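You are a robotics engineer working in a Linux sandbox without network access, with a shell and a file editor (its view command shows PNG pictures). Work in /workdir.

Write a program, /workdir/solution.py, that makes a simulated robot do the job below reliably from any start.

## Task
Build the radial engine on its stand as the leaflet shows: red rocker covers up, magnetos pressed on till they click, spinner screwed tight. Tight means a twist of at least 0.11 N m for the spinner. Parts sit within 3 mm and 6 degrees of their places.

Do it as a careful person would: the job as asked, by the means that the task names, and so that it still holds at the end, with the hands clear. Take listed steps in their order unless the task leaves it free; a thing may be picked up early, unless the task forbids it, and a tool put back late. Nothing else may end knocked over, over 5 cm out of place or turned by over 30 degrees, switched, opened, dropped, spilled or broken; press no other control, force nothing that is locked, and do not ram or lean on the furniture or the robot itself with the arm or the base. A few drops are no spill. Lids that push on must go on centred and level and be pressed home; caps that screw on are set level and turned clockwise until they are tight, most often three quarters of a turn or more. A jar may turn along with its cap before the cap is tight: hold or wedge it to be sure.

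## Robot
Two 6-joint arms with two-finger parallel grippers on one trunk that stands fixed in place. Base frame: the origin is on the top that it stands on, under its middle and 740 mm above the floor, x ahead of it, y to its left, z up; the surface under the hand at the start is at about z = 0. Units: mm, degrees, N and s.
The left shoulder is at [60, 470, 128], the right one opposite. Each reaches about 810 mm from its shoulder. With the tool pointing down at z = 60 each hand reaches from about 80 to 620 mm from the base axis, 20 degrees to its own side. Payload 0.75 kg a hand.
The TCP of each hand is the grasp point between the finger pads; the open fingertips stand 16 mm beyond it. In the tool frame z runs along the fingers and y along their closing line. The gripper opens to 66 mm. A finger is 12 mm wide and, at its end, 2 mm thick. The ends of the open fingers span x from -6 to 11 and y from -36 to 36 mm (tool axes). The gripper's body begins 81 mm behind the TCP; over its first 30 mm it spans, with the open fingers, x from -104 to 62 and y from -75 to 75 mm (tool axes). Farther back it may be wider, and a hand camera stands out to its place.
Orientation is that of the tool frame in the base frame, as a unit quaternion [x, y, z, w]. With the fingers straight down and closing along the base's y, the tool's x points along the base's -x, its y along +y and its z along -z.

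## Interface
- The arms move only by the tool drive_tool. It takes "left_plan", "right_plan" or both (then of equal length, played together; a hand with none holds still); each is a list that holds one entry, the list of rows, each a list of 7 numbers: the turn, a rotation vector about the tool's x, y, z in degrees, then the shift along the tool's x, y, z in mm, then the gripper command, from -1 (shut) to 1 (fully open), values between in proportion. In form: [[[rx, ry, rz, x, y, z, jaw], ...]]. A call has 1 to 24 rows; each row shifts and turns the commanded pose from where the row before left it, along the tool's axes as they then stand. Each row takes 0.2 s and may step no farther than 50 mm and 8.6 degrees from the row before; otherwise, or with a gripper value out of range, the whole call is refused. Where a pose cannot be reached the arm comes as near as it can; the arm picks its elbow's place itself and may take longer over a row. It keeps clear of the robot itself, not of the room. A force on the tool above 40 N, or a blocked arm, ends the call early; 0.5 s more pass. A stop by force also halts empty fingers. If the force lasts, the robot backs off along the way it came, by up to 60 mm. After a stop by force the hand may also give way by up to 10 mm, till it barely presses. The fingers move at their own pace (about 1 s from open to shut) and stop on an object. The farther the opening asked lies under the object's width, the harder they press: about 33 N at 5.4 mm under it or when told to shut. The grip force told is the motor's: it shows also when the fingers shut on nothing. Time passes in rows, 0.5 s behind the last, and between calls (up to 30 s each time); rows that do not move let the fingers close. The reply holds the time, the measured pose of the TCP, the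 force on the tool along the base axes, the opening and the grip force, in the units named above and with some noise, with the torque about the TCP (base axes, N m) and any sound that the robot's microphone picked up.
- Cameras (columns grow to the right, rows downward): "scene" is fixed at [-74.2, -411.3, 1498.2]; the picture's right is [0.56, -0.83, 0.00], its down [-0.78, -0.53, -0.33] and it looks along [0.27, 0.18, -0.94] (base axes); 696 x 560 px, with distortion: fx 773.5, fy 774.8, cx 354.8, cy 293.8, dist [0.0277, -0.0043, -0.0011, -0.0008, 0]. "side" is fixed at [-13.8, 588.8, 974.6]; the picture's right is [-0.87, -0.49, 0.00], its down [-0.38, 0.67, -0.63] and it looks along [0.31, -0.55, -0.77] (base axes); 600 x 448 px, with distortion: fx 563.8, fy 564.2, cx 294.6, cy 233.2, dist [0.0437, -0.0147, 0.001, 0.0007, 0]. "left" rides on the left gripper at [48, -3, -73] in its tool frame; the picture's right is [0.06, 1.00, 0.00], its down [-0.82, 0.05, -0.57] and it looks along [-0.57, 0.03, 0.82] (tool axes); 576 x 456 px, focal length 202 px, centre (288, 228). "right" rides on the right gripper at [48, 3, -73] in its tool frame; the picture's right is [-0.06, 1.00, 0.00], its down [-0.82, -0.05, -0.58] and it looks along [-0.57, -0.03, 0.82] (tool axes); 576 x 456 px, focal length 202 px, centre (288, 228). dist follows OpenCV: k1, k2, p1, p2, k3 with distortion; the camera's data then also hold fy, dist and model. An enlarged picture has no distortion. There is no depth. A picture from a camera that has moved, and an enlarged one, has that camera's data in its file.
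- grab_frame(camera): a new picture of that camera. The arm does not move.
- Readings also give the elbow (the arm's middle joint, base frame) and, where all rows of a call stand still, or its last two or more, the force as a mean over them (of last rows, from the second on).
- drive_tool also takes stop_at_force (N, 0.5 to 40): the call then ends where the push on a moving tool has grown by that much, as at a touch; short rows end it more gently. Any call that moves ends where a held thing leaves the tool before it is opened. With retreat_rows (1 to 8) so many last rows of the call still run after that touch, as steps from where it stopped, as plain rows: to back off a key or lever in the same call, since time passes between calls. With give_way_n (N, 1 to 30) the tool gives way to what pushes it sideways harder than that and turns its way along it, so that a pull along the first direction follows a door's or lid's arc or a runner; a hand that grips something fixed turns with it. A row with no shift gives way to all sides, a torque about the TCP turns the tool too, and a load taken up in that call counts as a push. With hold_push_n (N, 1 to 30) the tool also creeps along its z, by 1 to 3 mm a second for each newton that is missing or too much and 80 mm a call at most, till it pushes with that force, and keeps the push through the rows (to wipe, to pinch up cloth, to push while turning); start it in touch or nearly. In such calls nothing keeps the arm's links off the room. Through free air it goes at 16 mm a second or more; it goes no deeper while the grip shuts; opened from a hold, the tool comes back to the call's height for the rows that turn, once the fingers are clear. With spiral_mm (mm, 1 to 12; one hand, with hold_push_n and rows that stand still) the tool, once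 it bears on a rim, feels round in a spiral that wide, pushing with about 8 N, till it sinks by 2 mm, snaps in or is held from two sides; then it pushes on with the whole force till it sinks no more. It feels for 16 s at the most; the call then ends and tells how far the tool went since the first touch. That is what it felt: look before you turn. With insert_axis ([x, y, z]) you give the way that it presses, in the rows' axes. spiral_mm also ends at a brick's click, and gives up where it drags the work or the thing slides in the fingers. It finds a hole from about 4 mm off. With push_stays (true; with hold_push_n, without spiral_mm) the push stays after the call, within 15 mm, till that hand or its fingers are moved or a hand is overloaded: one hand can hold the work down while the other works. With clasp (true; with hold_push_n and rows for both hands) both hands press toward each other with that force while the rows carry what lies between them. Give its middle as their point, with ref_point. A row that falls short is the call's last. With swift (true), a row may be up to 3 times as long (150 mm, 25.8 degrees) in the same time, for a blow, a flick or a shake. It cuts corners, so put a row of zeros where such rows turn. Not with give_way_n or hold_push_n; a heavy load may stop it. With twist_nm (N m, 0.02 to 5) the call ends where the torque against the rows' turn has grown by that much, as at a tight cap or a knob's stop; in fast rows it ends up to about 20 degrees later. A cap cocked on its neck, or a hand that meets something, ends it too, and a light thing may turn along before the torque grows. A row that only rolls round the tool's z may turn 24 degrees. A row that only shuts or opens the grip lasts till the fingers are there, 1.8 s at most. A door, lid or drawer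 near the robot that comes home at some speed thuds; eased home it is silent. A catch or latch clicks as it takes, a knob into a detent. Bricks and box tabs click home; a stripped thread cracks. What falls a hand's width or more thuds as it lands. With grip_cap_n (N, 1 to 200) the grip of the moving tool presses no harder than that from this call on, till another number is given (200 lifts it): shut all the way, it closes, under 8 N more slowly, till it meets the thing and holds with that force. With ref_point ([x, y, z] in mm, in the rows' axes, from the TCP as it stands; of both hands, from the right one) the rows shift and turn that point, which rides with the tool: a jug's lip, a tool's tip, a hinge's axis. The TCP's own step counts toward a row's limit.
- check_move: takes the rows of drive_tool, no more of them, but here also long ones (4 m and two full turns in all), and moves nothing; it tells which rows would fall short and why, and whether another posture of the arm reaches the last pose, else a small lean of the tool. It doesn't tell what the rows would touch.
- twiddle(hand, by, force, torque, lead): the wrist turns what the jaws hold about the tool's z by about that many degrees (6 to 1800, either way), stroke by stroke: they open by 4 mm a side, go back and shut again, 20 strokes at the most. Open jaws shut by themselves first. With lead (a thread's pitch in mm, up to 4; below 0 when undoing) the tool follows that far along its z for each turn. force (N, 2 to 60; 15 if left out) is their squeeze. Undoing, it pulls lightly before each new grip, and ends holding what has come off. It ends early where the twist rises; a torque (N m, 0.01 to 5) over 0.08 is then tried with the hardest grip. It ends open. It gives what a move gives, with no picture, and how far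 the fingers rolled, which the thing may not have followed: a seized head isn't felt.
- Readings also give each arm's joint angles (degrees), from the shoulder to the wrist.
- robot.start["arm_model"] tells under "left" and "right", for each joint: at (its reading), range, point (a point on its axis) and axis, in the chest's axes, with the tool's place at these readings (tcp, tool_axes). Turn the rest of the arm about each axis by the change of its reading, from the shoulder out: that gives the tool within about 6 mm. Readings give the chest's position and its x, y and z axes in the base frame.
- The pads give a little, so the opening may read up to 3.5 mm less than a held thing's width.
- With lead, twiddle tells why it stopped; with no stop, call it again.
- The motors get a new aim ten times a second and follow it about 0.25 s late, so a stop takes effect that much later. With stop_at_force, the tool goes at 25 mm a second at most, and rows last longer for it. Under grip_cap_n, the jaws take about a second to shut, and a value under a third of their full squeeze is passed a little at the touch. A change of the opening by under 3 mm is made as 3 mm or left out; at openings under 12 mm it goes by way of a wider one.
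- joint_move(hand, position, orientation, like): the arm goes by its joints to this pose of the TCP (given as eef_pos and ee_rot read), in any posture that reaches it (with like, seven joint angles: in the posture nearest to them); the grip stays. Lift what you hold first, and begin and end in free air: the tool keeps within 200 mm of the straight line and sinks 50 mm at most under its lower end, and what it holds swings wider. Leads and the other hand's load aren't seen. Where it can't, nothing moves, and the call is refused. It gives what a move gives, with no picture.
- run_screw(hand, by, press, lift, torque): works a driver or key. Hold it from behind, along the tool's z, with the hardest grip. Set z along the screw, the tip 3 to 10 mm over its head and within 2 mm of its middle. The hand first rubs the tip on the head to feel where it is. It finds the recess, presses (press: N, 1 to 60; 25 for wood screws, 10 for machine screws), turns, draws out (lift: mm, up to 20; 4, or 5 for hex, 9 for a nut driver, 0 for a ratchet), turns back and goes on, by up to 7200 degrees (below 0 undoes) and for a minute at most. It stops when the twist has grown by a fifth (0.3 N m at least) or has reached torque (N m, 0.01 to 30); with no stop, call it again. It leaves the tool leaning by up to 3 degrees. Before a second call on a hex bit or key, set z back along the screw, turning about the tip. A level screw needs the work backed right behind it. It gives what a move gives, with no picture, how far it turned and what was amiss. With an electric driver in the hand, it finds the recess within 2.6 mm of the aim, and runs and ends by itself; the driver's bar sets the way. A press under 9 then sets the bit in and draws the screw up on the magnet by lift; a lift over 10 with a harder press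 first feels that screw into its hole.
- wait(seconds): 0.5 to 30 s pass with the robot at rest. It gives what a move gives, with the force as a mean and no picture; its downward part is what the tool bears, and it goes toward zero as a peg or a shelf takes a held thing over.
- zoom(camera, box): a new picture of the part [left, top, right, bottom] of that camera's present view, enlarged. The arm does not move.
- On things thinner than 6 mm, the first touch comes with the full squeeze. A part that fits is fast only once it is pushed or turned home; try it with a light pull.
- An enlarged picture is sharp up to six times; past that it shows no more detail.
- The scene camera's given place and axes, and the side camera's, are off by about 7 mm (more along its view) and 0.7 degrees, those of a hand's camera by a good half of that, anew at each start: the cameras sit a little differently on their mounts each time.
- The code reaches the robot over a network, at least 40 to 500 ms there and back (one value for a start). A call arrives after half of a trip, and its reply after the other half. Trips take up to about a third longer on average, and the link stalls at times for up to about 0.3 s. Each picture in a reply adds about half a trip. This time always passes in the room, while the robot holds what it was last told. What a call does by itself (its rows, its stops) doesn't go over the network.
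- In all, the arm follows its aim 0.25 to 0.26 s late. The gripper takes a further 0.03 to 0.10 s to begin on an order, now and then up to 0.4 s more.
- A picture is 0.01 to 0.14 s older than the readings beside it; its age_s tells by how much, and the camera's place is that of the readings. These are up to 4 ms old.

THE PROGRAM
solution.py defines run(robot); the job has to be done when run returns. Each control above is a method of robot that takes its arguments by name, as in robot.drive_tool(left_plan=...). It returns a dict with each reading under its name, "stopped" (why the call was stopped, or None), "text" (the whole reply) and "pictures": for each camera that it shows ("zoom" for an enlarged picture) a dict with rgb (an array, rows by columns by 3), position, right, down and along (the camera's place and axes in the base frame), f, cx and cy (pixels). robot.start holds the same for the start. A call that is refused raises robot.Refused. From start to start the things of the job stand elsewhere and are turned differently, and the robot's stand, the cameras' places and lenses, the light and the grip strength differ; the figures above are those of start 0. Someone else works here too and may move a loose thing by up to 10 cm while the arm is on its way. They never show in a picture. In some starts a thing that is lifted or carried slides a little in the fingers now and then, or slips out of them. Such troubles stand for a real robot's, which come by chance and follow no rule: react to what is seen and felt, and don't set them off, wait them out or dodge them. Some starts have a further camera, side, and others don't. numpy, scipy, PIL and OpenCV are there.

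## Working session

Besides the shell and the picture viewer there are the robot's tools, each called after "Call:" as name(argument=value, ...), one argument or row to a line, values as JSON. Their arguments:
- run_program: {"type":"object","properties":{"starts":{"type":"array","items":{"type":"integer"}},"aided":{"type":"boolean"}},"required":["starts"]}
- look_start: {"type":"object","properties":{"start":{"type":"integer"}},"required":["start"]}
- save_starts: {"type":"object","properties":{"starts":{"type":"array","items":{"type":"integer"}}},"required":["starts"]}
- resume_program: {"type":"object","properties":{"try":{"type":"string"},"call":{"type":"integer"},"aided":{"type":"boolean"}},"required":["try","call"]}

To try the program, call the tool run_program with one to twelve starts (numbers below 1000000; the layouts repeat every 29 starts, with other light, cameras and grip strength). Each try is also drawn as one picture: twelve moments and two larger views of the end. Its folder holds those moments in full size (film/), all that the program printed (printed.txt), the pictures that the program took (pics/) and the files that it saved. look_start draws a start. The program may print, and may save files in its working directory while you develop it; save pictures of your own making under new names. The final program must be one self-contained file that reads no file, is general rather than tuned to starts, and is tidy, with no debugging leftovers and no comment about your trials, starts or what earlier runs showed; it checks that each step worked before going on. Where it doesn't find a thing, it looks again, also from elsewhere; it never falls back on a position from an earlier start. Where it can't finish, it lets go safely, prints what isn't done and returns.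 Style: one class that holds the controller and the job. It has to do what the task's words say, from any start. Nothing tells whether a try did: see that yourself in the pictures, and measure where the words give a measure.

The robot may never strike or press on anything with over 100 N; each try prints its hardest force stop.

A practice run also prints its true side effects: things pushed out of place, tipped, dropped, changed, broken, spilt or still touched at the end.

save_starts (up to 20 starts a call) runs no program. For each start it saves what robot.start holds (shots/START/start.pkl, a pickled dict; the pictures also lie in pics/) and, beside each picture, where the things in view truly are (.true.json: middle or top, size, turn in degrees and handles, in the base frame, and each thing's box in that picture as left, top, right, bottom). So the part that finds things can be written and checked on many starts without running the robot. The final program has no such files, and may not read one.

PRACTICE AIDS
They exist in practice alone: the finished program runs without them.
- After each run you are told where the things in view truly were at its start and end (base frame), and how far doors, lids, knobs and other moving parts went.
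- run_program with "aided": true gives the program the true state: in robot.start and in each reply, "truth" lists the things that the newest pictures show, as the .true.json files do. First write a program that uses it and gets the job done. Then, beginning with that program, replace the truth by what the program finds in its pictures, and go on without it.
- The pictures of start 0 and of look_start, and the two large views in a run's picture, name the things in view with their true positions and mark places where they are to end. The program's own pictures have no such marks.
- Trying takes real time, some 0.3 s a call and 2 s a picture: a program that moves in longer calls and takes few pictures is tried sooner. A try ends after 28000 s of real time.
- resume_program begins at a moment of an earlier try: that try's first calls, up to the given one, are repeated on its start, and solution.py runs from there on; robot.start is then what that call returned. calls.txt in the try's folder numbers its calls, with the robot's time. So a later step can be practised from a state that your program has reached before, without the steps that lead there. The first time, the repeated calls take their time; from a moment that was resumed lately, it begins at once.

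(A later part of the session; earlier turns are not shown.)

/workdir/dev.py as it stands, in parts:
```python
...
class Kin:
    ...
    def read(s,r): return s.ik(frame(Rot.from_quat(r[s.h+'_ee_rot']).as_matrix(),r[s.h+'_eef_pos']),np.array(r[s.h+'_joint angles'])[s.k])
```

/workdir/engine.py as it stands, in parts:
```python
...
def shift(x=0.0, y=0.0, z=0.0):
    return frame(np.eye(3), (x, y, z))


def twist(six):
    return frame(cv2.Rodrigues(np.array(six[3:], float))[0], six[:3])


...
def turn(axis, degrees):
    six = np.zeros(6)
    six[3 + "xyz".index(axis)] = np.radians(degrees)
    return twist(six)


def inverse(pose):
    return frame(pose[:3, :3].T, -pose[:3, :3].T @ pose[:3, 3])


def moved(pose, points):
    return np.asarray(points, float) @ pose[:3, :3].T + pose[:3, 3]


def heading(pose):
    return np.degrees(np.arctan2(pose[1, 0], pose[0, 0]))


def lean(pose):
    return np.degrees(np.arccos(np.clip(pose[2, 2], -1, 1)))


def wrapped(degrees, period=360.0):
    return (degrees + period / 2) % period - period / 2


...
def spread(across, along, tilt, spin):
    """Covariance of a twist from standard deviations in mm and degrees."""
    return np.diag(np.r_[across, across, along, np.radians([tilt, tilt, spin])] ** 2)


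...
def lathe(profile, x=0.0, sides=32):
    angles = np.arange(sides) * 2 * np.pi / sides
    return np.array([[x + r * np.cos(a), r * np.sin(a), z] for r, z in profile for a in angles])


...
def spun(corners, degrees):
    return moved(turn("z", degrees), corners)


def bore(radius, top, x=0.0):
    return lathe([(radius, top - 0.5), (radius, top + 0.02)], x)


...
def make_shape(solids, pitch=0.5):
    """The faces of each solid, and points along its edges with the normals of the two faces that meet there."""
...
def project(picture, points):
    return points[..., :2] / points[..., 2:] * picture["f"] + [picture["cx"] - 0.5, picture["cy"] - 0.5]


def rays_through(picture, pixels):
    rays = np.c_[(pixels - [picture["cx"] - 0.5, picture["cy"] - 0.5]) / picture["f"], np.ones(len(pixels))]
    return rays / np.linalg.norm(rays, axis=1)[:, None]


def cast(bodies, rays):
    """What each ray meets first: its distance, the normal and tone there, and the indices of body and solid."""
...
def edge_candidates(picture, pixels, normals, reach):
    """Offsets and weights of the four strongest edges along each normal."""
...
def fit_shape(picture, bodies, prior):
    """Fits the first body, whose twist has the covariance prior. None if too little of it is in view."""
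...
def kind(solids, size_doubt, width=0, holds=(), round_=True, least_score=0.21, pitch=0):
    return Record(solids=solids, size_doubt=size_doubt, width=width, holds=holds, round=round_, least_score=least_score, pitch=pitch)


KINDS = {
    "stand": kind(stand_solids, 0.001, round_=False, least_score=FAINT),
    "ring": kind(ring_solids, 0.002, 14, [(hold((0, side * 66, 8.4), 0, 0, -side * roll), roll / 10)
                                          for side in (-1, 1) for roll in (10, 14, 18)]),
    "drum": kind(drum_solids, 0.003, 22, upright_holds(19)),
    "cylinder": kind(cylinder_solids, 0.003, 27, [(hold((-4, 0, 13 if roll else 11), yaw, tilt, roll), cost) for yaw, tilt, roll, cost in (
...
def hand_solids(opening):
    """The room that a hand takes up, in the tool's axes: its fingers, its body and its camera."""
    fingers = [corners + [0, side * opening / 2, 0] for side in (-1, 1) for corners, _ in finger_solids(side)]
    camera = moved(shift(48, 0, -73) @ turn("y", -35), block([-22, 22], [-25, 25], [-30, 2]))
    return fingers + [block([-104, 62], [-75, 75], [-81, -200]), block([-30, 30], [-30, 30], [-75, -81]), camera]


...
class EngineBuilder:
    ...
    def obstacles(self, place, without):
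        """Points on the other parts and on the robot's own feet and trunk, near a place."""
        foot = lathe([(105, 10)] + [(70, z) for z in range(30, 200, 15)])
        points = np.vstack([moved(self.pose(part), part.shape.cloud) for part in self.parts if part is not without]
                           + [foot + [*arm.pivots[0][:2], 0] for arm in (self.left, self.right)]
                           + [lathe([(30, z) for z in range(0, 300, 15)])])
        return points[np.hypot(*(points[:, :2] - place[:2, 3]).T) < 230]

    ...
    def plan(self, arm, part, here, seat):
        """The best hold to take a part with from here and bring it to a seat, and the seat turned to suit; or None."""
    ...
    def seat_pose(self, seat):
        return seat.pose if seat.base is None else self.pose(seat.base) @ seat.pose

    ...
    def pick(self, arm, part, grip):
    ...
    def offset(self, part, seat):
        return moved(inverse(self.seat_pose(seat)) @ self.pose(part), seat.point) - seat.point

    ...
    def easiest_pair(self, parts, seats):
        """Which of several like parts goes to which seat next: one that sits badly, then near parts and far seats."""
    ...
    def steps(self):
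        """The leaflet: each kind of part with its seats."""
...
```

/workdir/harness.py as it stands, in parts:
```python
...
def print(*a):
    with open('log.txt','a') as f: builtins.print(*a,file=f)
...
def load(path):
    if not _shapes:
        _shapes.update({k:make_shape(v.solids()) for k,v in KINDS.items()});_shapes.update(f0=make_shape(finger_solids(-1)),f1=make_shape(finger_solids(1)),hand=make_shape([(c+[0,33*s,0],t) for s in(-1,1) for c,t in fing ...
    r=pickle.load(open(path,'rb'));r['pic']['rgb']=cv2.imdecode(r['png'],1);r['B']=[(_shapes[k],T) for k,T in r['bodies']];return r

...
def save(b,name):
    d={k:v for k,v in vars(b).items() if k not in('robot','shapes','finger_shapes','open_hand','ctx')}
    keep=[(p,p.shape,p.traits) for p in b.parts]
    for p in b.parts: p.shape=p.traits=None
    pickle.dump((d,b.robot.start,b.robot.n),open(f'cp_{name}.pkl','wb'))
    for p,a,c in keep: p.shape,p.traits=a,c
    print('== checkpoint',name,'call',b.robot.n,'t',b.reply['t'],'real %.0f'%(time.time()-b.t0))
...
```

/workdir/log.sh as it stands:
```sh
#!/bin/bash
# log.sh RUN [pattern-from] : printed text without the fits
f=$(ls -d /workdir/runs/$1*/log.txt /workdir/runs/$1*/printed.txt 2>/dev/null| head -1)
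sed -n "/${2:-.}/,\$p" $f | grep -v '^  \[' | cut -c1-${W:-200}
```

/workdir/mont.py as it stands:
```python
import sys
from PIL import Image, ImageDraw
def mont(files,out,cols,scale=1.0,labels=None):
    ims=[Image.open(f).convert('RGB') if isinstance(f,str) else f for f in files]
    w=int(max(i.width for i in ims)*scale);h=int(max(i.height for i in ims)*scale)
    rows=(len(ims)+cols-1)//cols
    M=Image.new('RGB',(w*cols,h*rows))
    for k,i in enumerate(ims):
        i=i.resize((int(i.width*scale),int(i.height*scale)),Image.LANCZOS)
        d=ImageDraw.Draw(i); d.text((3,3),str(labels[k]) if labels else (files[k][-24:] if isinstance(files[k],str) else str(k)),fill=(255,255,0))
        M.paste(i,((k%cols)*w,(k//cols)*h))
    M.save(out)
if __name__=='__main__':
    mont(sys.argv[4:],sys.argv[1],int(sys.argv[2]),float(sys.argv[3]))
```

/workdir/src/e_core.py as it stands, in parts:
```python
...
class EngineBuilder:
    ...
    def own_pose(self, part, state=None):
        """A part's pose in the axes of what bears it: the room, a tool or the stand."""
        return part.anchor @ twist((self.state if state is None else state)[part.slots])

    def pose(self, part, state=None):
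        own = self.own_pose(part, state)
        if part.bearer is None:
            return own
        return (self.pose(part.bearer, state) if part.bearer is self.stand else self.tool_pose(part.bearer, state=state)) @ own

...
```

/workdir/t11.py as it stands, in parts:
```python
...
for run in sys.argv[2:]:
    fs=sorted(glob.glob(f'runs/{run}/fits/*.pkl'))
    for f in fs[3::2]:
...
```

View /workdir/v/a.png

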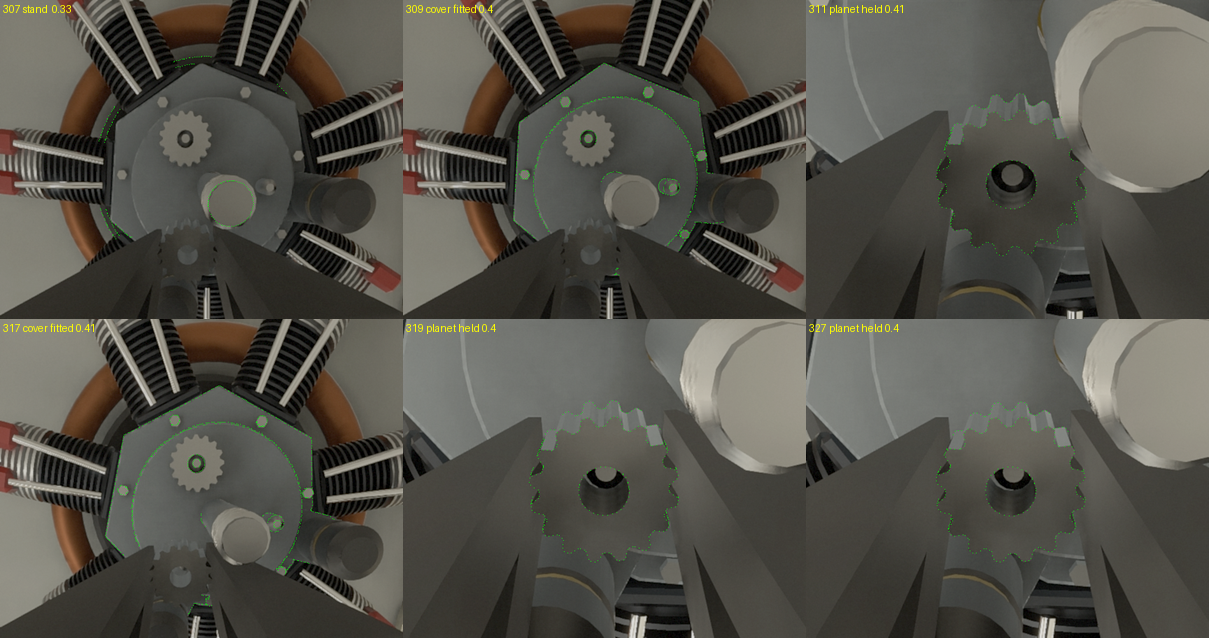

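```bash
cd /workdir; cat > offl.py <<'E'
from harness import *
import glob
class Stub:
    class Refused(Exception): pass
    def __init__(s,start): s.start=start;s.n=0
    def check_move(s,**k): s.n+=1;return {'text':'ok'}
def offline(path):
    d,start,n=pickle.load(open(glob.glob('/workdir/runs/'+path)[0],'rb'));b=EngineBuilder(Stub(start));vars(b).update(d)
    for p in b.parts: p.shape,p.traits=b.shapes[p.kind],KINDS[p.kind]
    return b
def left_seats(b,kind):
    for k,seats in b.steps():
        if k==kind:
            done=[p for p in b.parts if p.kind==k and p.bearer is b.stand]
            return [s for s in seats if not any(np.linalg.norm(b.offset(p,s))<8 for p in done)]
def gaps(b,part,tool,opening):
    out=[];pts=b.obstacles(tool,part);local=moved(inverse(tool),pts)
    for i,c in enumerate(hand_solids(opening)):
        f=ConvexHull(c).equations;g=(local@f[:,:3].T+f[:,3]).max(1);out.append((round(g.min(),1),i,local[g.argmin()].round(0)))
    return sorted(out,key=lambda e:e[0])[:2]
E
cat > t19.py <<'E'
from offl import *
for run in sorted(glob.glob('runs/03[12]_*')):
  for cp in (11,12,13):
    if not glob.glob(f'{run}/cp_{cp}.pkl'): continue
    b=offline(f'{run[5:]}/cp_{cp}.pkl');parts=[p for p in b.parts if p.kind=='planet' and p.bearer is None]
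    part,seat=b.easiest_pair(parts,left_seats(b,'planet'));plan=b.plan(b.right,part,b.pose(part),seat)
    tool=b.seat_pose(plan.seat)@plan.grip;t0=b.pose(part)@plan.grip
    print(run[5:],cp,'cost %.1f'%plan.cost,'tilt %.0f'%(180-lean(tool)),gaps(b,part,tool,22),'ymin %.0f'%moved(t0,np.vstack(hand_solids(29)))[:,1].min(),'%.0f'%b.area.right)
E
time python3 t19.py | cut -c1-190 | sed 's/np.float64//g; s/array//g'
```

```text
031_start29 11 cost 5.0 tilt 24 [((1.7), 0, ([ -3., -15.,  17.])), ((1.9), 4, ([ 0., 11., 18.]))] ymin -589 -595
031_start29 12 cost 5.3 tilt 24 [((1.5), 4, ([-2., 14., 17.])), ((1.7), 0, ([ -0., -12.,  18.]))] ymin -590 -595
031_start29 13 cost 5.4 tilt 16 [((1.9), 0, ([-0., -9., 18.])), ((1.9), 4, ([-0., 14., 18.]))] ymin -607 -595
031_start30 11 cost 6.7 tilt 32 [((1.1), 0, ([ -2., -12.,  17.])), ((1.1), 4, ([-2., 10., 17.]))] ymin -589 -595
031_start30 12 cost 6.7 tilt 24 [((1.5), 4, ([-2., 14., 17.])), ((1.7), 0, ([ -0., -12.,  18.]))] ymin -607 -595
031_start30 13 cost 6.9 tilt 32 [((1.2), 0, ([ -1., -14.,  17.])), ((1.4), 4, ([-2., 14., 16.]))] ymin -591 -595
031_start36 11 cost 3.6 tilt 8 [((2.2), 0, ([ -1., -15.,  18.])), ((2.4), 4, ([ 0., 10., 18.]))] ymin -602 -595
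031_start36 12 cost 3.6 tilt 8 [((2.2), 4, ([-1., 11., 18.])), ((2.3), 0, ([ -3., -13.,  18.]))] ymin -603 -595
031_start36 13 cost 3.7 tilt 8 [((2.3), 0, ([ -1., -10.,  18.])), ((2.3), 4, ([-0., 10., 18.]))] ymin -603 -595
031_start37 11 cost 5.6 tilt 24 [((1.3), 0, ([ -1., -12.,  17.])), ((1.3), 4, ([-1., 10., 17.]))] ymin -592 -595
031_start37 12 cost 5.3 tilt 24 [((1.5), 4, ([-2., 14., 17.])), ((1.7), 0, ([ -0., -12.,  18.]))] ymin -592 -595
031_start37 13 cost 5.5 tilt 24 [((1.3), 4, ([-1., 14., 17.])), ((1.6), 0, ([-1., -9., 17.]))] ymin -592 -595
031_start38 11 cost 3.0 tilt 7 [((2.2), 4, ([-1., 11., 18.])), ((2.3), 0, ([ -3., -13.,  18.]))] ymin -596 -595
031_start38 12 cost 3.1 tilt 8 [((2.2), 0, ([ -1., -15.,  18.])), ((2.4), 4, ([ 0., 10., 18.]))] ymin -598 -595
031_start38 13 cost 3.4 tilt 8 [((2.3), 0, ([ -1., -10.,  18.])), ((2.3), 4, ([-0., 10., 18.]))] ymin -601 -595
031_start46 11 cost 5.0 tilt 24 [((1.7), 0, ([ -3., -15.,  17.])), ((1.9), 4, ([ 0., 11., 18.]))] ymin -603 -602
031_start46 12 cost 5.7 tilt 24 [((1.5), 4, ([-2., 14., 17.])), ((1.7), 0, ([ -0., -12.,  18.]))] ymin -607 -602
031_start46 13 cost 6.5 tilt 24 [((1.3), 4, ([-1., 14., 17.])), ((1.6), 0, ([-1., -9., 17.]))] ymin -612 -602
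031_start51 11 cost 6.7 tilt 32 [((1.1), 4, ([-2., 14., 17.])), ((1.4), 0, ([ -2., -13.,  16.]))] ymin -590 -595
031_start51 12 cost 6.2 tilt 24 [((1.5), 4, ([-2., 14., 17.])), ((1.7), 0, ([ -0., -12.,  18.]))] ymin -604 -595
031_start51 13 cost 6.5 tilt 24 [((1.3), 4, ([-1., 14., 17.])), ((1.6), 0, ([-1., -9., 17.]))] ymin -604 -595
032_start31 11 cost 3.1 tilt 8 [((2.2), 0, ([ -1., -15.,  18.])), ((2.4), 4, ([ 0., 10., 18.]))] ymin -595 -595
032_start31 12 cost 3.5 tilt 8 [((2.2), 4, ([-1., 11., 18.])), ((2.3), 0, ([ -3., -13.,  18.]))] ymin -602 -595
032_start31 13 cost 4.1 tilt 16 [((1.9), 0, ([-0., -9., 18.])), ((1.9), 4, ([-0., 14., 18.]))] ymin -594 -595
032_start32 11 cost 4.2 tilt 16 [((1.8), 0, ([ -1., -13.,  18.])), ((1.9), 4, ([-1., 14., 18.]))] ymin -595 -595
032_start32 12 cost 4.0 tilt 17 [((2.0), 0, ([ -0., -14.,  18.])), ((2.0), 2, ([-11., -11.,  -8.]))] ymin -596 -595
032_start32 13 cost 4.4 tilt 16 [((1.9), 0, ([-0., -9., 18.])), ((1.9), 4, ([-0., 14., 18.]))] ymin -601 -595
032_start34 11 cost 1.9 tilt 0 [((2.8), 0, ([  9., -13.,  19.])), ((2.8), 4, ([10., 10., 19.]))] ymin -595 -595
032_start34 12 cost 1.9 tilt 0 [((2.8), 0, ([  9., -15.,  19.])), ((2.8), 4, ([10., 14., 19.]))] ymin -597 -595
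032_start34 13 cost 2.0 tilt 0 [((2.8), 0, ([ 11., -10.,  19.])), ((2.8), 4, ([ 4., 14., 19.]))] ymin -598 -595
032_start35 11 cost 3.2 tilt 8 [((2.2), 0, ([ -1., -15.,  18.])), ((2.2), 4, ([-1., 12., 18.]))] ymin -598 -595
032_start35 12 cost 4.2 tilt 8 [((2.2), 4, ([-1., 11., 18.])), ((2.3), 0, ([ -3., -13.,  18.]))] ymin -606 -595
032_start35 13 cost 4.1 tilt 16 [((1.9), 0, ([-0., -9., 18.])), ((1.9), 4, ([-0., 14., 18.]))] ymin -597 -595
032_start39 11 cost 3.1 tilt 7 [((2.2), 0, ([ -1., -15.,  18.])), ((2.4), 4, ([ 0., 10., 18.]))] ymin -594 -595
032_start39 12 cost 3.0 tilt 7 [((2.2), 4, ([-1., 11., 18.])), ((2.3), 0, ([ -3., -13.,  18.]))] ymin -595 -595
032_start39 13 cost 3.0 tilt 8 [((2.3), 0, ([ -1., -10.,  18.])), ((2.3), 4, ([-0., 10., 18.]))] ymin -597 -595
032_start40 11 cost 5.4 tilt 24 [((1.7), 0, ([ -3., -15.,  17.])), ((1.9), 4, ([ 0., 11., 18.]))] ymin -602 -595
032_start40 12 cost 5.5 tilt 24 [((1.5), 4, ([-2., 14., 17.])), ((1.7), 0, ([ -0., -12.,  18.]))] ymin -599 -595
032_start40 13 cost 5.5 tilt 24 [((1.3), 4, ([-1., 14., 17.])), ((1.6), 0, ([-1., -9., 17.]))] ymin -593 -595
032_start42 11 cost 1.9 tilt 0 [((2.8), 0, ([ 8., -8., 19.])), ((2.8), 4, ([ 7., 15., 19.]))] ymin -595 -595
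032_start42 12 cost 1.9 tilt 0 [((2.8), 0, ([  3., -11.,  19.])), ((2.8), 4, ([-2.,  9., 19.]))] ymin -583 -595
032_start42 13 cost 1.9 tilt 0 [((2.8), 0, ([  9., -12.,  19.])), ((2.8), 4, ([ 5., 13., 19.]))] ymin -571 -595
032_start44 11 cost 4.6 tilt 16 [((1.8), 0, ([ -1., -13.,  18.])), ((1.9), 4, ([-1., 14., 18.]))] ymin -604 -598
032_start44 12 cost 4.2 tilt 16 [((1.8), 0, ([ -2., -14.,  17.])), ((1.8), 4, ([-1., 14., 18.]))] ymin -595 -598
032_start44 13 cost 5.5 tilt 24 [((1.3), 4, ([-1., 14., 17.])), ((1.6), 0, ([-1., -9., 17.]))] ymin -596 -598
032_start45 11 cost 2.7 tilt 0 [((2.8), 0, ([  1., -13.,  19.])), ((2.8), 4, ([ 1., 14., 19.]))] ymin -604 -595
032_start45 12 cost 3.3 tilt 8 [((2.2), 4, ([-1., 11., 18.])), ((2.3), 0, ([ -3., -13.,  18.]))] ymin -600 -595
032_start45 13 cost 4.1 tilt 16 [((1.9), 0, ([-0., -9., 18.])), ((1.9), 4, ([-0., 14., 18.]))] ymin -593 -595
real	3m44.165s
user	3m52.745s
sys	0m0.210s
```

```bash
cd /workdir; cat > t20.py <<'E'
from offl import *
for run in sorted(glob.glob(f'runs/{sys.argv[1]}_*')):
    b=offline(f'{run[5:]}/cp_end.pkl');o=[]
    for p in b.parts:
        if p.bearer is b.stand and p.kind in('propeller','magneto','spinner'):
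            T=b.own_pose(p);o.append(f"{p.kind[:4]} r{np.hypot(*T[:2,3]):.1f} z{T[2,3]:.1f} l{lean(T):.1f}"+(f" h{wrapped(heading(T),180):.1f}" if p.kind=='propeller' else ''))
    log=open(run+'/log.txt').read()
    print(run[9:],' | '.join(o),'snaps',log.count('snap')//1,'crack',log.count('crack'),'thud',log.count('thud'))
E
python3 t20.py '03[12]'; grep -h SOUND runs/032*/log.txt | sed 's/SOUND [0-9]*//' | sort | uniq -c
```

```text
start29 prop r2.0 z112.7 l5.1 h-5.0 | spin r0.6 z137.7 l3.5 | magn r38.8 z80.8 l0.1 | magn r39.2 z81.0 l0.1 snaps 2 crack 0 thud 0
start30 prop r5.7 z110.5 l11.6 h5.0 | spin r0.9 z137.9 l3.5 | magn r39.0 z81.2 l0.1 | magn r39.2 z81.1 l0.2 snaps 2 crack 0 thud 0
start36 prop r3.0 z113.2 l8.7 h-1.4 | spin r0.6 z137.2 l2.3 | magn r38.9 z81.0 l0.1 | magn r39.1 z80.7 l0.1 snaps 2 crack 0 thud 0
start37 prop r2.4 z113.8 l8.9 h-0.1 | spin r0.7 z137.4 l2.9 | magn r38.9 z80.9 l0.2 | magn r39.1 z81.3 l0.1 snaps 2 crack 0 thud 0
start38 prop r0.3 z120.3 l2.1 h-0.3 | spin r0.7 z137.8 l3.5 | magn r38.7 z81.0 l0.1 | magn r39.1 z80.8 l0.2 snaps 2 crack 0 thud 0
start41  snaps 0 crack 0 thud 0
start46 prop r0.4 z121.3 l1.7 h-0.3 | spin r0.4 z138.9 l3.8 | magn r39.0 z81.0 l0.4 | magn r39.3 z81.2 l0.0 snaps 2 crack 0 thud 0
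start51 prop r0.3 z111.6 l6.4 h-1.3 | spin r0.3 z137.6 l3.4 | magn r39.0 z81.1 l0.2 | magn r39.1 z81.3 l0.2 snaps 2 crack 0 thud 0
start31 prop r4.5 z109.8 l10.0 h1.1 | spin r0.4 z138.0 l3.2 | magn r38.9 z80.7 l0.1 | magn r39.3 z80.8 l0.1 snaps 2 crack 0 thud 0
start32 prop r0.4 z119.8 l0.6 h-2.2 | spin r0.7 z137.8 l3.4 | magn r39.0 z80.6 l0.2 | magn r39.0 z80.6 l0.1 snaps 2 crack 0 thud 0
start33  snaps 0 crack 0 thud 0
start34 prop r2.9 z109.4 l19.1 h0.7 | spin r1.1 z137.9 l3.3 | magn r39.1 z80.8 l0.1 | magn r38.8 z80.8 l0.1 snaps 2 crack 0 thud 0
start35 prop r0.7 z120.2 l5.4 h-2.5 | spin r0.4 z138.3 l2.8 | magn r38.9 z81.2 l0.2 | magn r38.8 z80.7 l0.2 snaps 2 crack 0 thud 0
start39 prop r10.1 z114.7 l29.2 h-2.9 | spin r0.8 z137.9 l3.2 | magn r39.0 z81.1 l0.2 | magn r38.9 z81.1 l0.1 snaps 2 crack 0 thud 0
start40 prop r3.2 z115.6 l2.5 h1.9 | spin r0.5 z138.2 l2.2 | magn r38.8 z80.9 l0.1 | magn r39.0 z81.2 l0.1 snaps 2 crack 0 thud 0
start42 prop r0.4 z120.6 l6.4 h-0.3 | spin r0.6 z137.5 l1.9 | magn r38.8 z80.6 l0.1 | magn r39.1 z80.8 l0.2 snaps 2 crack 0 thud 0
start44 prop r2.0 z118.5 l4.4 h0.9 | spin r0.3 z138.4 l3.5 | magn r38.9 z81.0 l0.3 | magn r38.9 z81.0 l0.3 snaps 2 crack 0 thud 0
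start45 prop r0.5 z119.2 l1.2 h-0.9 | spin r0.3 z138.4 l3.4 | magn r39.1 z81.1 l0.0 | magn r39.1 z81.2 l0.3 snaps 2 crack 0 thud 0
     18     heard: snap
```

View /workdir/runs/032_start42/film.png

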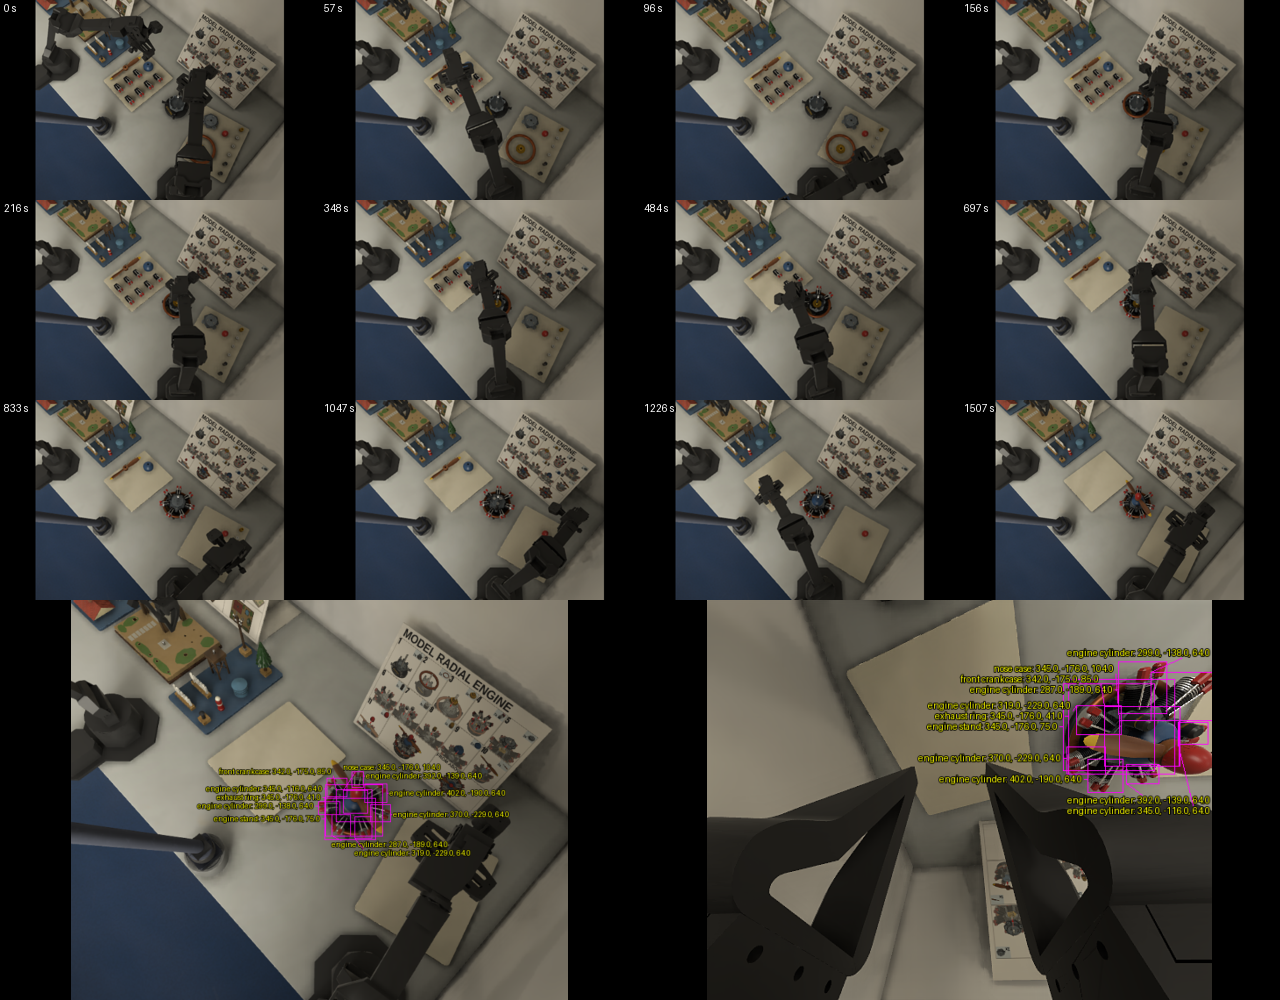

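```bash
cd /workdir; ls runs/032_start42/film runs/032_start42/pics | head -30; python3 -c "
from PIL import Image;import glob
for f in sorted(glob.glob('runs/032_start42/film/*.png'))[-3:]: print(f,Image.open(f).size)"; cat start0/pics/000_scene.json | head -c 900; ls start0 start0/pics; python3 -c "
import json;d=json.load(open('shots/0/pics/000_scene.true.json'));print(d.keys());print([t for t in d['things']][:2])"
```

```text
runs/032_start42/film:
00_0s.png
01_57s.png
02_96s.png
03_156s.png
04_216s.png
05_348s.png
06_484s.png
07_697s.png
08_833s.png
09_1047s.png
10_1226s.png
11_1507s.png

runs/032_start42/pics:
000_left.json
000_left.png
000_right.json
000_right.png
000_scene.json
000_scene.png
000_side.json
000_side.png
001_zoom.json
001_zoom.png
002_zoom.json
002_zoom.png
006_zoom.json
006_zoom.png
007_zoom.json
runs/032_start42/film/09_1047s.png (640, 400)
runs/032_start42/film/10_1226s.png (640, 400)
runs/032_start42/film/11_1507s.png (640, 400)
{"position": [-74.2, -411.3, 1498.2], "right": [0.5631, -0.8264, 0.0], "down": [-0.7807, -0.532, -0.3279], "along": [0.271, 0.1847, -0.9447], "f": 773.5, "cx": 354.8, "cy": 293.8, "fy": 774.8, "dist": [0.0277, -0.0043, -0.0011, -0.0008, 0], "model": "radial", "age_s": 0.025}start0:
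pics

start0/pics:
000_left.json
000_left.png
000_right.json
000_right.png
000_scene.json
000_scene.png
000_side.json
000_side.png
dict_keys(['time_s', 'things'])
[{'name': 'engine stand', 'centre': [332.0, -189.0, 75.0], 'size': [124.0, 124.0, 150.0], 'yaw': -109.0, 'tilt': 0, 'foot_top_z': [0.0, 150.0], 'box': [336, 295, 404, 365]}, {'name': 'exhaust ring', 'centre': [290.0, -427.0, 15.0], 'size': [146.0, 146.0, 14.0], 'yaw': -91.0, 'tilt': 0, 'foot_top_z': [8.0, 22.0], 'box': [450, 375, 502, 451]}]
```

```bash
cd /workdir; cat > t21.py <<'E'
from offl import *
from PIL import Image
from mont import mont
ims=[];lab=[]
for run in sorted(glob.glob(f'runs/{sys.argv[1]}_*')):
    fs=sorted(glob.glob(run+'/fits/*.pkl'))[::-1]
    r=next((r for r in map(load,fs[:12]) if r['kind']=='stand'),None)
    if r is None or 'built' not in open(run+'/log.txt').read(): continue
    T=r['B'][0][1]@(twist(r['fit']['twist']) if r['fit'] else np.eye(4));im=np.clip(255*(r['pic']['rgb']/255.)**(1/1.6),0,255).astype(np.uint8).copy()
    for a,c in((0,(0,255,0)),(6,(255,0,255)),(-6,(255,0,255))):
        P=moved(T@turn('z',a),[[x,0,130] for x in range(-110,111,4) if abs(x)>(20 if a==0 else 80)]);P=P[P[:,2]>10]
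        for u in project(r['pic'],P): cv2.circle(im,tuple(int(v) for v in u),2,c,-1)
    ims.append(Image.fromarray(im));lab.append(run[9:])
mont(ims[:9],'/workdir/v/a.png',3,0.7,lab[:9])
E
python3 t21.py 032
```

```text
(no output)
```

View /workdir/v/a.png

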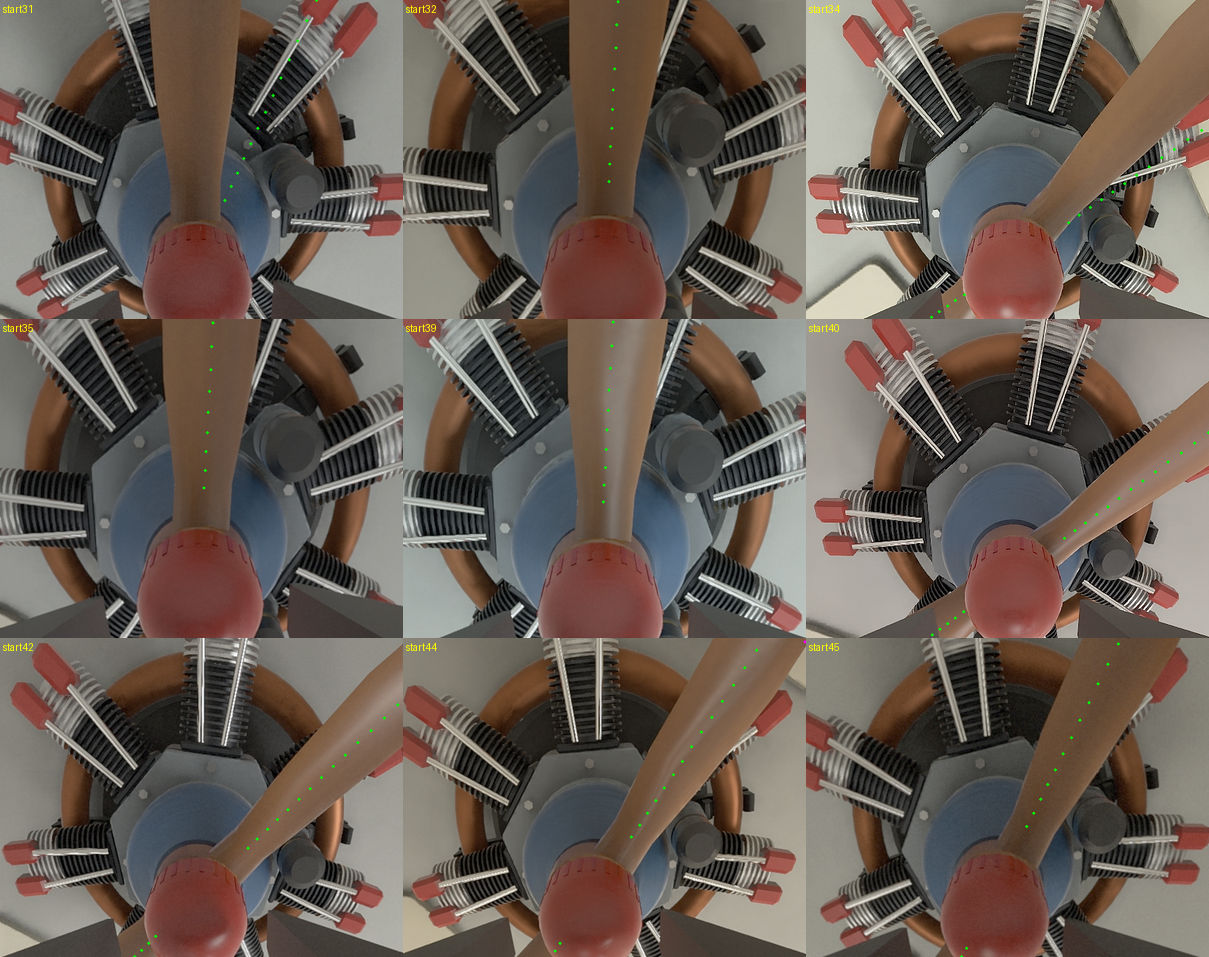

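```bash
cd /workdir; cat > t22.py <<'E'
from offl import *
from PIL import Image
from mont import mont
ims=[];lab=[]
for run in sys.argv[1:]:
    run='runs/'+run;R=[load(f) for f in sorted(glob.glob(run+'/fits/*.pkl'))[-75:]]
    t0=next(r['t'] for r in R if r['kind']=='propeller' and r['where']=='fitted');seen=set()
    for r in R:
        if r['kind']!='stand' or r['t']<t0 or r['t'] in seen: continue
        seen.add(r['t'])
        T=r['B'][0][1]@(twist(r['fit']['twist']) if r['fit'] else np.eye(4));im=np.clip(255*(r['pic']['rgb']/255.)**(1/1.6),0,255).astype(np.uint8).copy()
        P=moved(T,[[x,0,130] for x in range(-110,111,4) if abs(x)>20]);P=P[P[:,2]>10]
        for u in project(r['pic'],P): cv2.circle(im,tuple(int(v) for v in u),3,(0,255,0),-1)
        ims.append(Image.fromarray(im));lab.append(f"{run[14:]} {r['t']}")
mont(ims,'/workdir/v/a.png',6,0.36,lab)
E
python3 t22.py 032_start31 032_start34; ./log.sh 032_start34 'STEP 17' | grep -v '^   s' | grep -E '^(STEP|PICK|slid|left|wind)' | cut -c1-130
```

```text
STEP 17 propeller
PICK left propeller [269. 120.   8.] tool z [ 0. -0. -1.] yaw 172
PICK right propeller [150. -43.   8.] tool z [ 0.  0. -1.] yaw 86
slid True [ 0.29 -0.41 -0.96 -0.12 -0.13  0.35] [-2.2, -1.6, -2.4] 28.2 1060.8
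left True [ 0.1  -0.53 -0.28  0.04  0.07  0.88] [6.4, 4.5, 2.3] 37.2 1065.5
STEP 18 spinner
PICK right spinner [ 408. -456.    8.] tool z [ 0. -0. -1.] yaw 0
slid True [ 0.13  0.01 -0.62 -0.17 -0.39 -0.11] [4.7, 4.5, 9.6] 28.8 1099.9
left True [-0.13  0.07  0.79 -0.11 -3.65 -0.  ] [0.0, 0.0, -7.2] 36.9 1104.0
wind False [0.14, 0.06, 0.05, 0.03, 0.1, 0.09, 0.04, 0.05, 0.07, 0.01, 0.04, 0.07, 0.04, 0.06] 170.40124187615464
left True [-0.74  0.34 -1.45 -0.52 -1.09  0.  ] [2.7, 3.0, -3.2] 36.9 1146.3
wind False [0.07, 0.08, 0.07, 0.07, 0.08, 0.08, 0.1, 0.03, 0.05, 0.06, 0.05, 0.0, 0.07, 0.0] 170.1176022179052
left True [-0.94  0.12 -1.54 -0.41 -2.81  0.  ] [1.9, 1.7, -4.3] 36.9 1187.8
wind False [0.1, -0.03, 0.11, 0.11, 0.08, 0.08, 0.03, 0.0, 0.01, 0.02, 0.05, 0.03, 0.05, 0.04] 170.01563573770167
left True [-1.22  0.18 -2.77 -0.64 -3.08 -0.  ] [4.5, 3.3, -2.2] 36.9 1229.6
wind True [0.08, 0.15, 0.14, 0.21, 0.17, 0.25, 0.28, 0.29] -103.92982047553296
left True [-0.51  1.   -2.62 -3.3  -0.18  0.  ] [3.5, 3.1, -3.6] 36.6 1261.2
```

View /workdir/v/a.png

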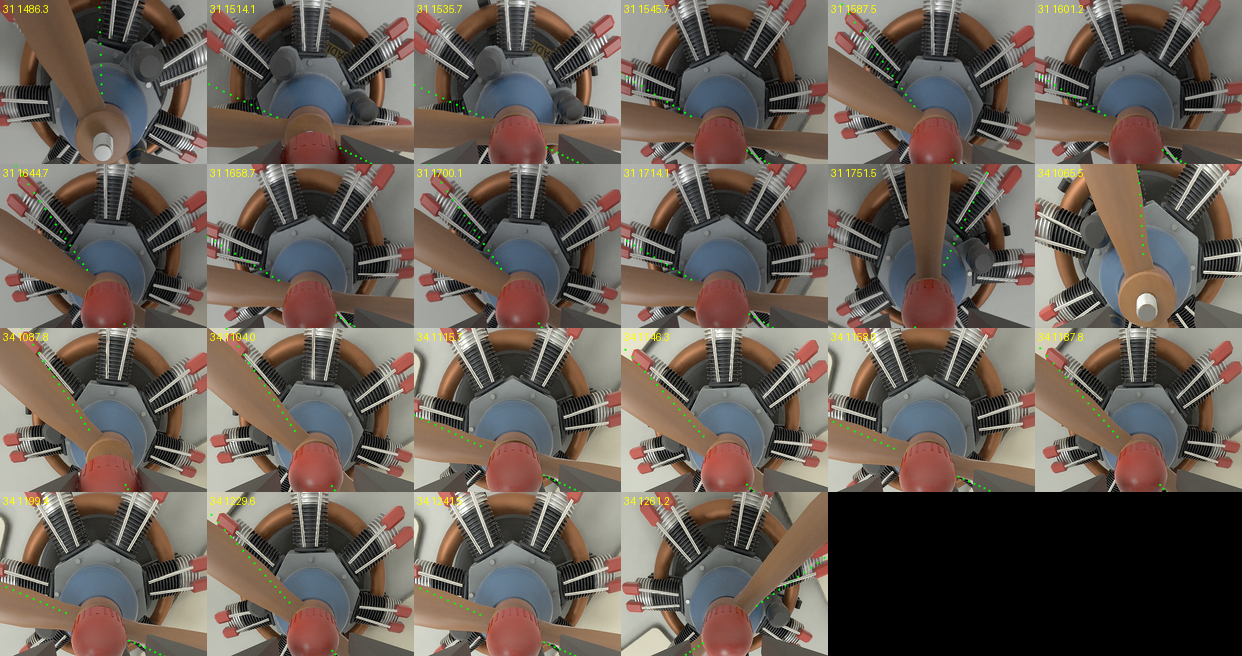

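```bash
cd /workdir; cat > t23.py <<'E'
from offl import *
from PIL import Image
ims=[]
for run in ['032_start39','032_start42','032_start44','032_start40']:
    n=0
    for f in sorted(glob.glob(f'runs/{run}/fits/*.pkl')):
        r=pickle.load(open(f,'rb'))
        if r['kind']!='propeller' or r['where']!='' or not r['fit']: continue
        n+=1
        if n not in(1,3): continue
        r=load(f);T=r['B'][0][1]@twist(r['fit']['twist'])
        X,Y=np.meshgrid(np.arange(-120,120,.2),np.arange(22,-22,-.2));u=project(r['pic'],moved(T,np.dstack([X,Y,X*0+8]))).astype(np.float32)
        im=cv2.remap(np.clip(255*(r['pic']['rgb']/255.)**(1/1.6),0,255).astype(np.uint8),u,None,cv2.INTER_LINEAR)
        for x in range(-120,120,10):
            for y in range(-20,21,5): cv2.circle(im,(int((x+120)*5),int((22-y)*5)),1,(0,255,0),-1)
        cv2.putText(im,f"{run} eye {inverse(T)[:3,3].round()} f {r['pic']['f']:.0f}",(5,15),0,.5,(255,255,0));ims.append(im)
Image.fromarray(np.vstack(ims[:5])).save('v/a.png')
E
python3 t23.py
```

```text
(no output)
```

View /workdir/v/a.png

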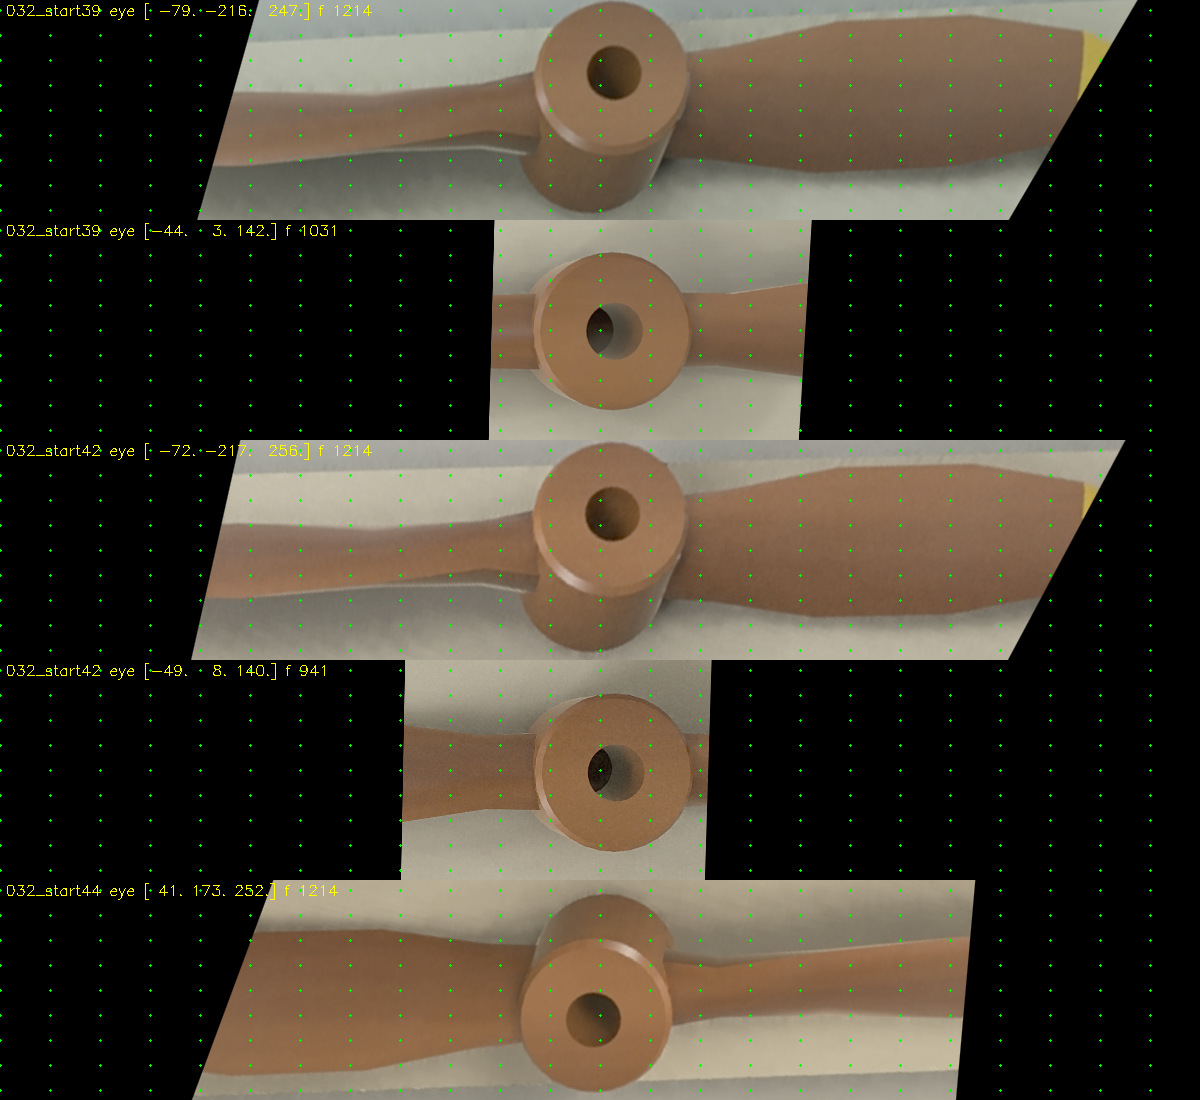

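```bash
cd /workdir; cat > t24.py <<'E'
from offl import *
from scipy.optimize import least_squares
def solids(p,upto=3):
    st=[(x,*p[3*i:3*i+3]) for i,x in enumerate((14,p[12],p[13],72))];an=np.arange(24)*np.pi/12
    sec=[moved(shift(x,0,8)@turn('x',f),np.c_[an*0,a*np.cos(an),b*np.sin(an)]) for x,a,b,f in st]
    return [(lathe([(15,1),(15,15),(14,16)]),0),(bore(5.35,16),BORE)]+[(spun(np.vstack(sec[i:i+2]),s),0) for i in range(upto) for s in(0,180)]
p0=np.array([8,5,38,8.5,3.6,36.6,11.6,2.2,28,12,1.6,19,24,45.])
R=[]
for run in ['032_start39','032_start42','032_start44','032_start40','032_start45','031_start46']:
    k=0
    for f in sorted(glob.glob(f'runs/{run}/fits/*.pkl')):
        r=pickle.load(open(f,'rb'))
        if r['kind']=='propeller' and r['fit'] and r['fit']['score']>.25:
            k+=1
            if k%2 and (r['where']=='' and k<8 or r['where']=='fitted' and not any(b[0]=='spinner' and np.linalg.norm(b[1][:3,3]-r['bodies'][0][1][:3,3])<30 for b in r['bodies'])):
                r=load(f);r['T']=r['B'][0][1]@twist(r['fit']['twist']);R.append(r)
print(len(R));p=p0
def support(p,T,pic,xs):
    """pixels of the two silhouette lines at xs"""
    X=np.array([14,p[12],p[13],72]);an=np.arange(96)*np.pi/48;out=[]
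    sec=np.array([moved(shift(x,0,8)@turn('x',f),np.c_[an*0,a*np.cos(an),b*np.sin(an)]) for x,(a,b,f) in zip(X,p[:12].reshape(4,3))])
    for s in(0,180):
        e=inverse(T@turn('z',s))[:3,3];ang=np.arctan2(sec[...,1]-e[1],e[2]-sec[...,2])
        for pick in(np.argmax,np.argmin):
            P=sec[np.arange(4),pick(ang,1)];Q=np.c_[xs,np.interp(xs,X,P[:,1]),np.interp(xs,X,P[:,2])];out.append(moved(T@turn('z',s),Q))
    return np.array(out)
xs=np.arange(20,70,1.5);H=np.zeros(len(R))
for i,r in enumerate(R):
    f=fit_shape(r['pic'],[(make_shape(solids(p)),r['T'])]+r['B'][1:],spread(.1,.2,.1,4));H[i]=np.degrees(f.twist[5])
for it,reach in enumerate((10,6,4)):
    obs=[]
    for i,r in enumerate(R):
        T=r['T']@turn('z',H[i]);S=support(p,T,r['pic'],xs);u=project(r['pic'],S);t=np.gradient(u,axis=1);n=t[...,::-1]*[-1,1];n/=np.linalg.norm(n,axis=2)[...,None]
        u=u.reshape(-1,2);n=n.reshape(-1,2);ok=(u>8).all(1)&(u<np.array(r['pic']['rgb'].shape[1::-1])-8).all(1)&(S.reshape(-1,3)[:,2]>20)
        far=cast([(r['B'][0][0].__class__(**{**vars(make_shape(solids(p,0)))}),T)]+r['B'][1:],rays_through(r['pic'],u)).far;ok&=far>np.linalg.norm(S.reshape(-1,3),axis=1)
        o,w=edge_candidates(r['pic'],u,n,reach);obs.append((u+n*o[:,:1],n,ok*np.sqrt(w[:,0].clip(0,1))*S.reshape(-1,3)[:,2]/r['pic']['f']))
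    def res(v):
        return np.concatenate([((project(r['pic'],support(v[:14],r['T']@turn('z',h),r['pic'],xs)).reshape(-1,2)-u)*n).sum(1)*w for r,h,(u,n,w) in zip(R,v[14:],obs)]+[(v[:14]-p0)*np.array([.3,.3,.05]*4+[.2,.2])*.3])
    s=least_squares(res,np.r_[p,H],loss='cauchy',f_scale=.15,diff_step=None,max_nfev=25);p,H=s.x[:14],s.x[14:];e=s.fun[s.fun!=0]
    print(p[:12].reshape(4,3).round(2).tolist(),p[12:],'mad %.2f'%np.median(abs(e)))
print(H.round(1))
E
time python3 t24.py; tail -5 log.txt
```

```text
34
[[7.95, 5.66, 28.06], [8.47, 4.64, 37.91], [11.56, 1.56, 28.89], [11.99, -2.05, 22.01]] [24.14 45.  ] mad 0.07
[[7.93, 5.62, 27.58], [8.47, 4.66, 38.0], [11.56, 1.61, 28.93], [12.0, -1.83, 21.74]] [24.15 44.95] mad 0.06
[[7.94, 5.64, 27.23], [8.46, 4.67, 38.14], [11.55, 1.64, 28.94], [12.0, -1.82, 21.74]] [24.1  44.91] mad 0.05
[ 2.9  0.2 -0.1 -0.1 -0.1  1.5 -5.8  1.6  0.3 -0.2  0.2 -0.5 -0.9  2.  -2.  -0.9 -0.2  0.3 -0.6 -0.3  0.1 -0.3 -0.1  0.1  0.9 -0.4 -0.1 -1.  -0.8  5.7  6.3  3.1  3.5 -1.8]
real	0m27.886s
user	0m34.105s
sys	0m0.591s
tail: cannot open 'log.txt' for reading: No such file or directory
```

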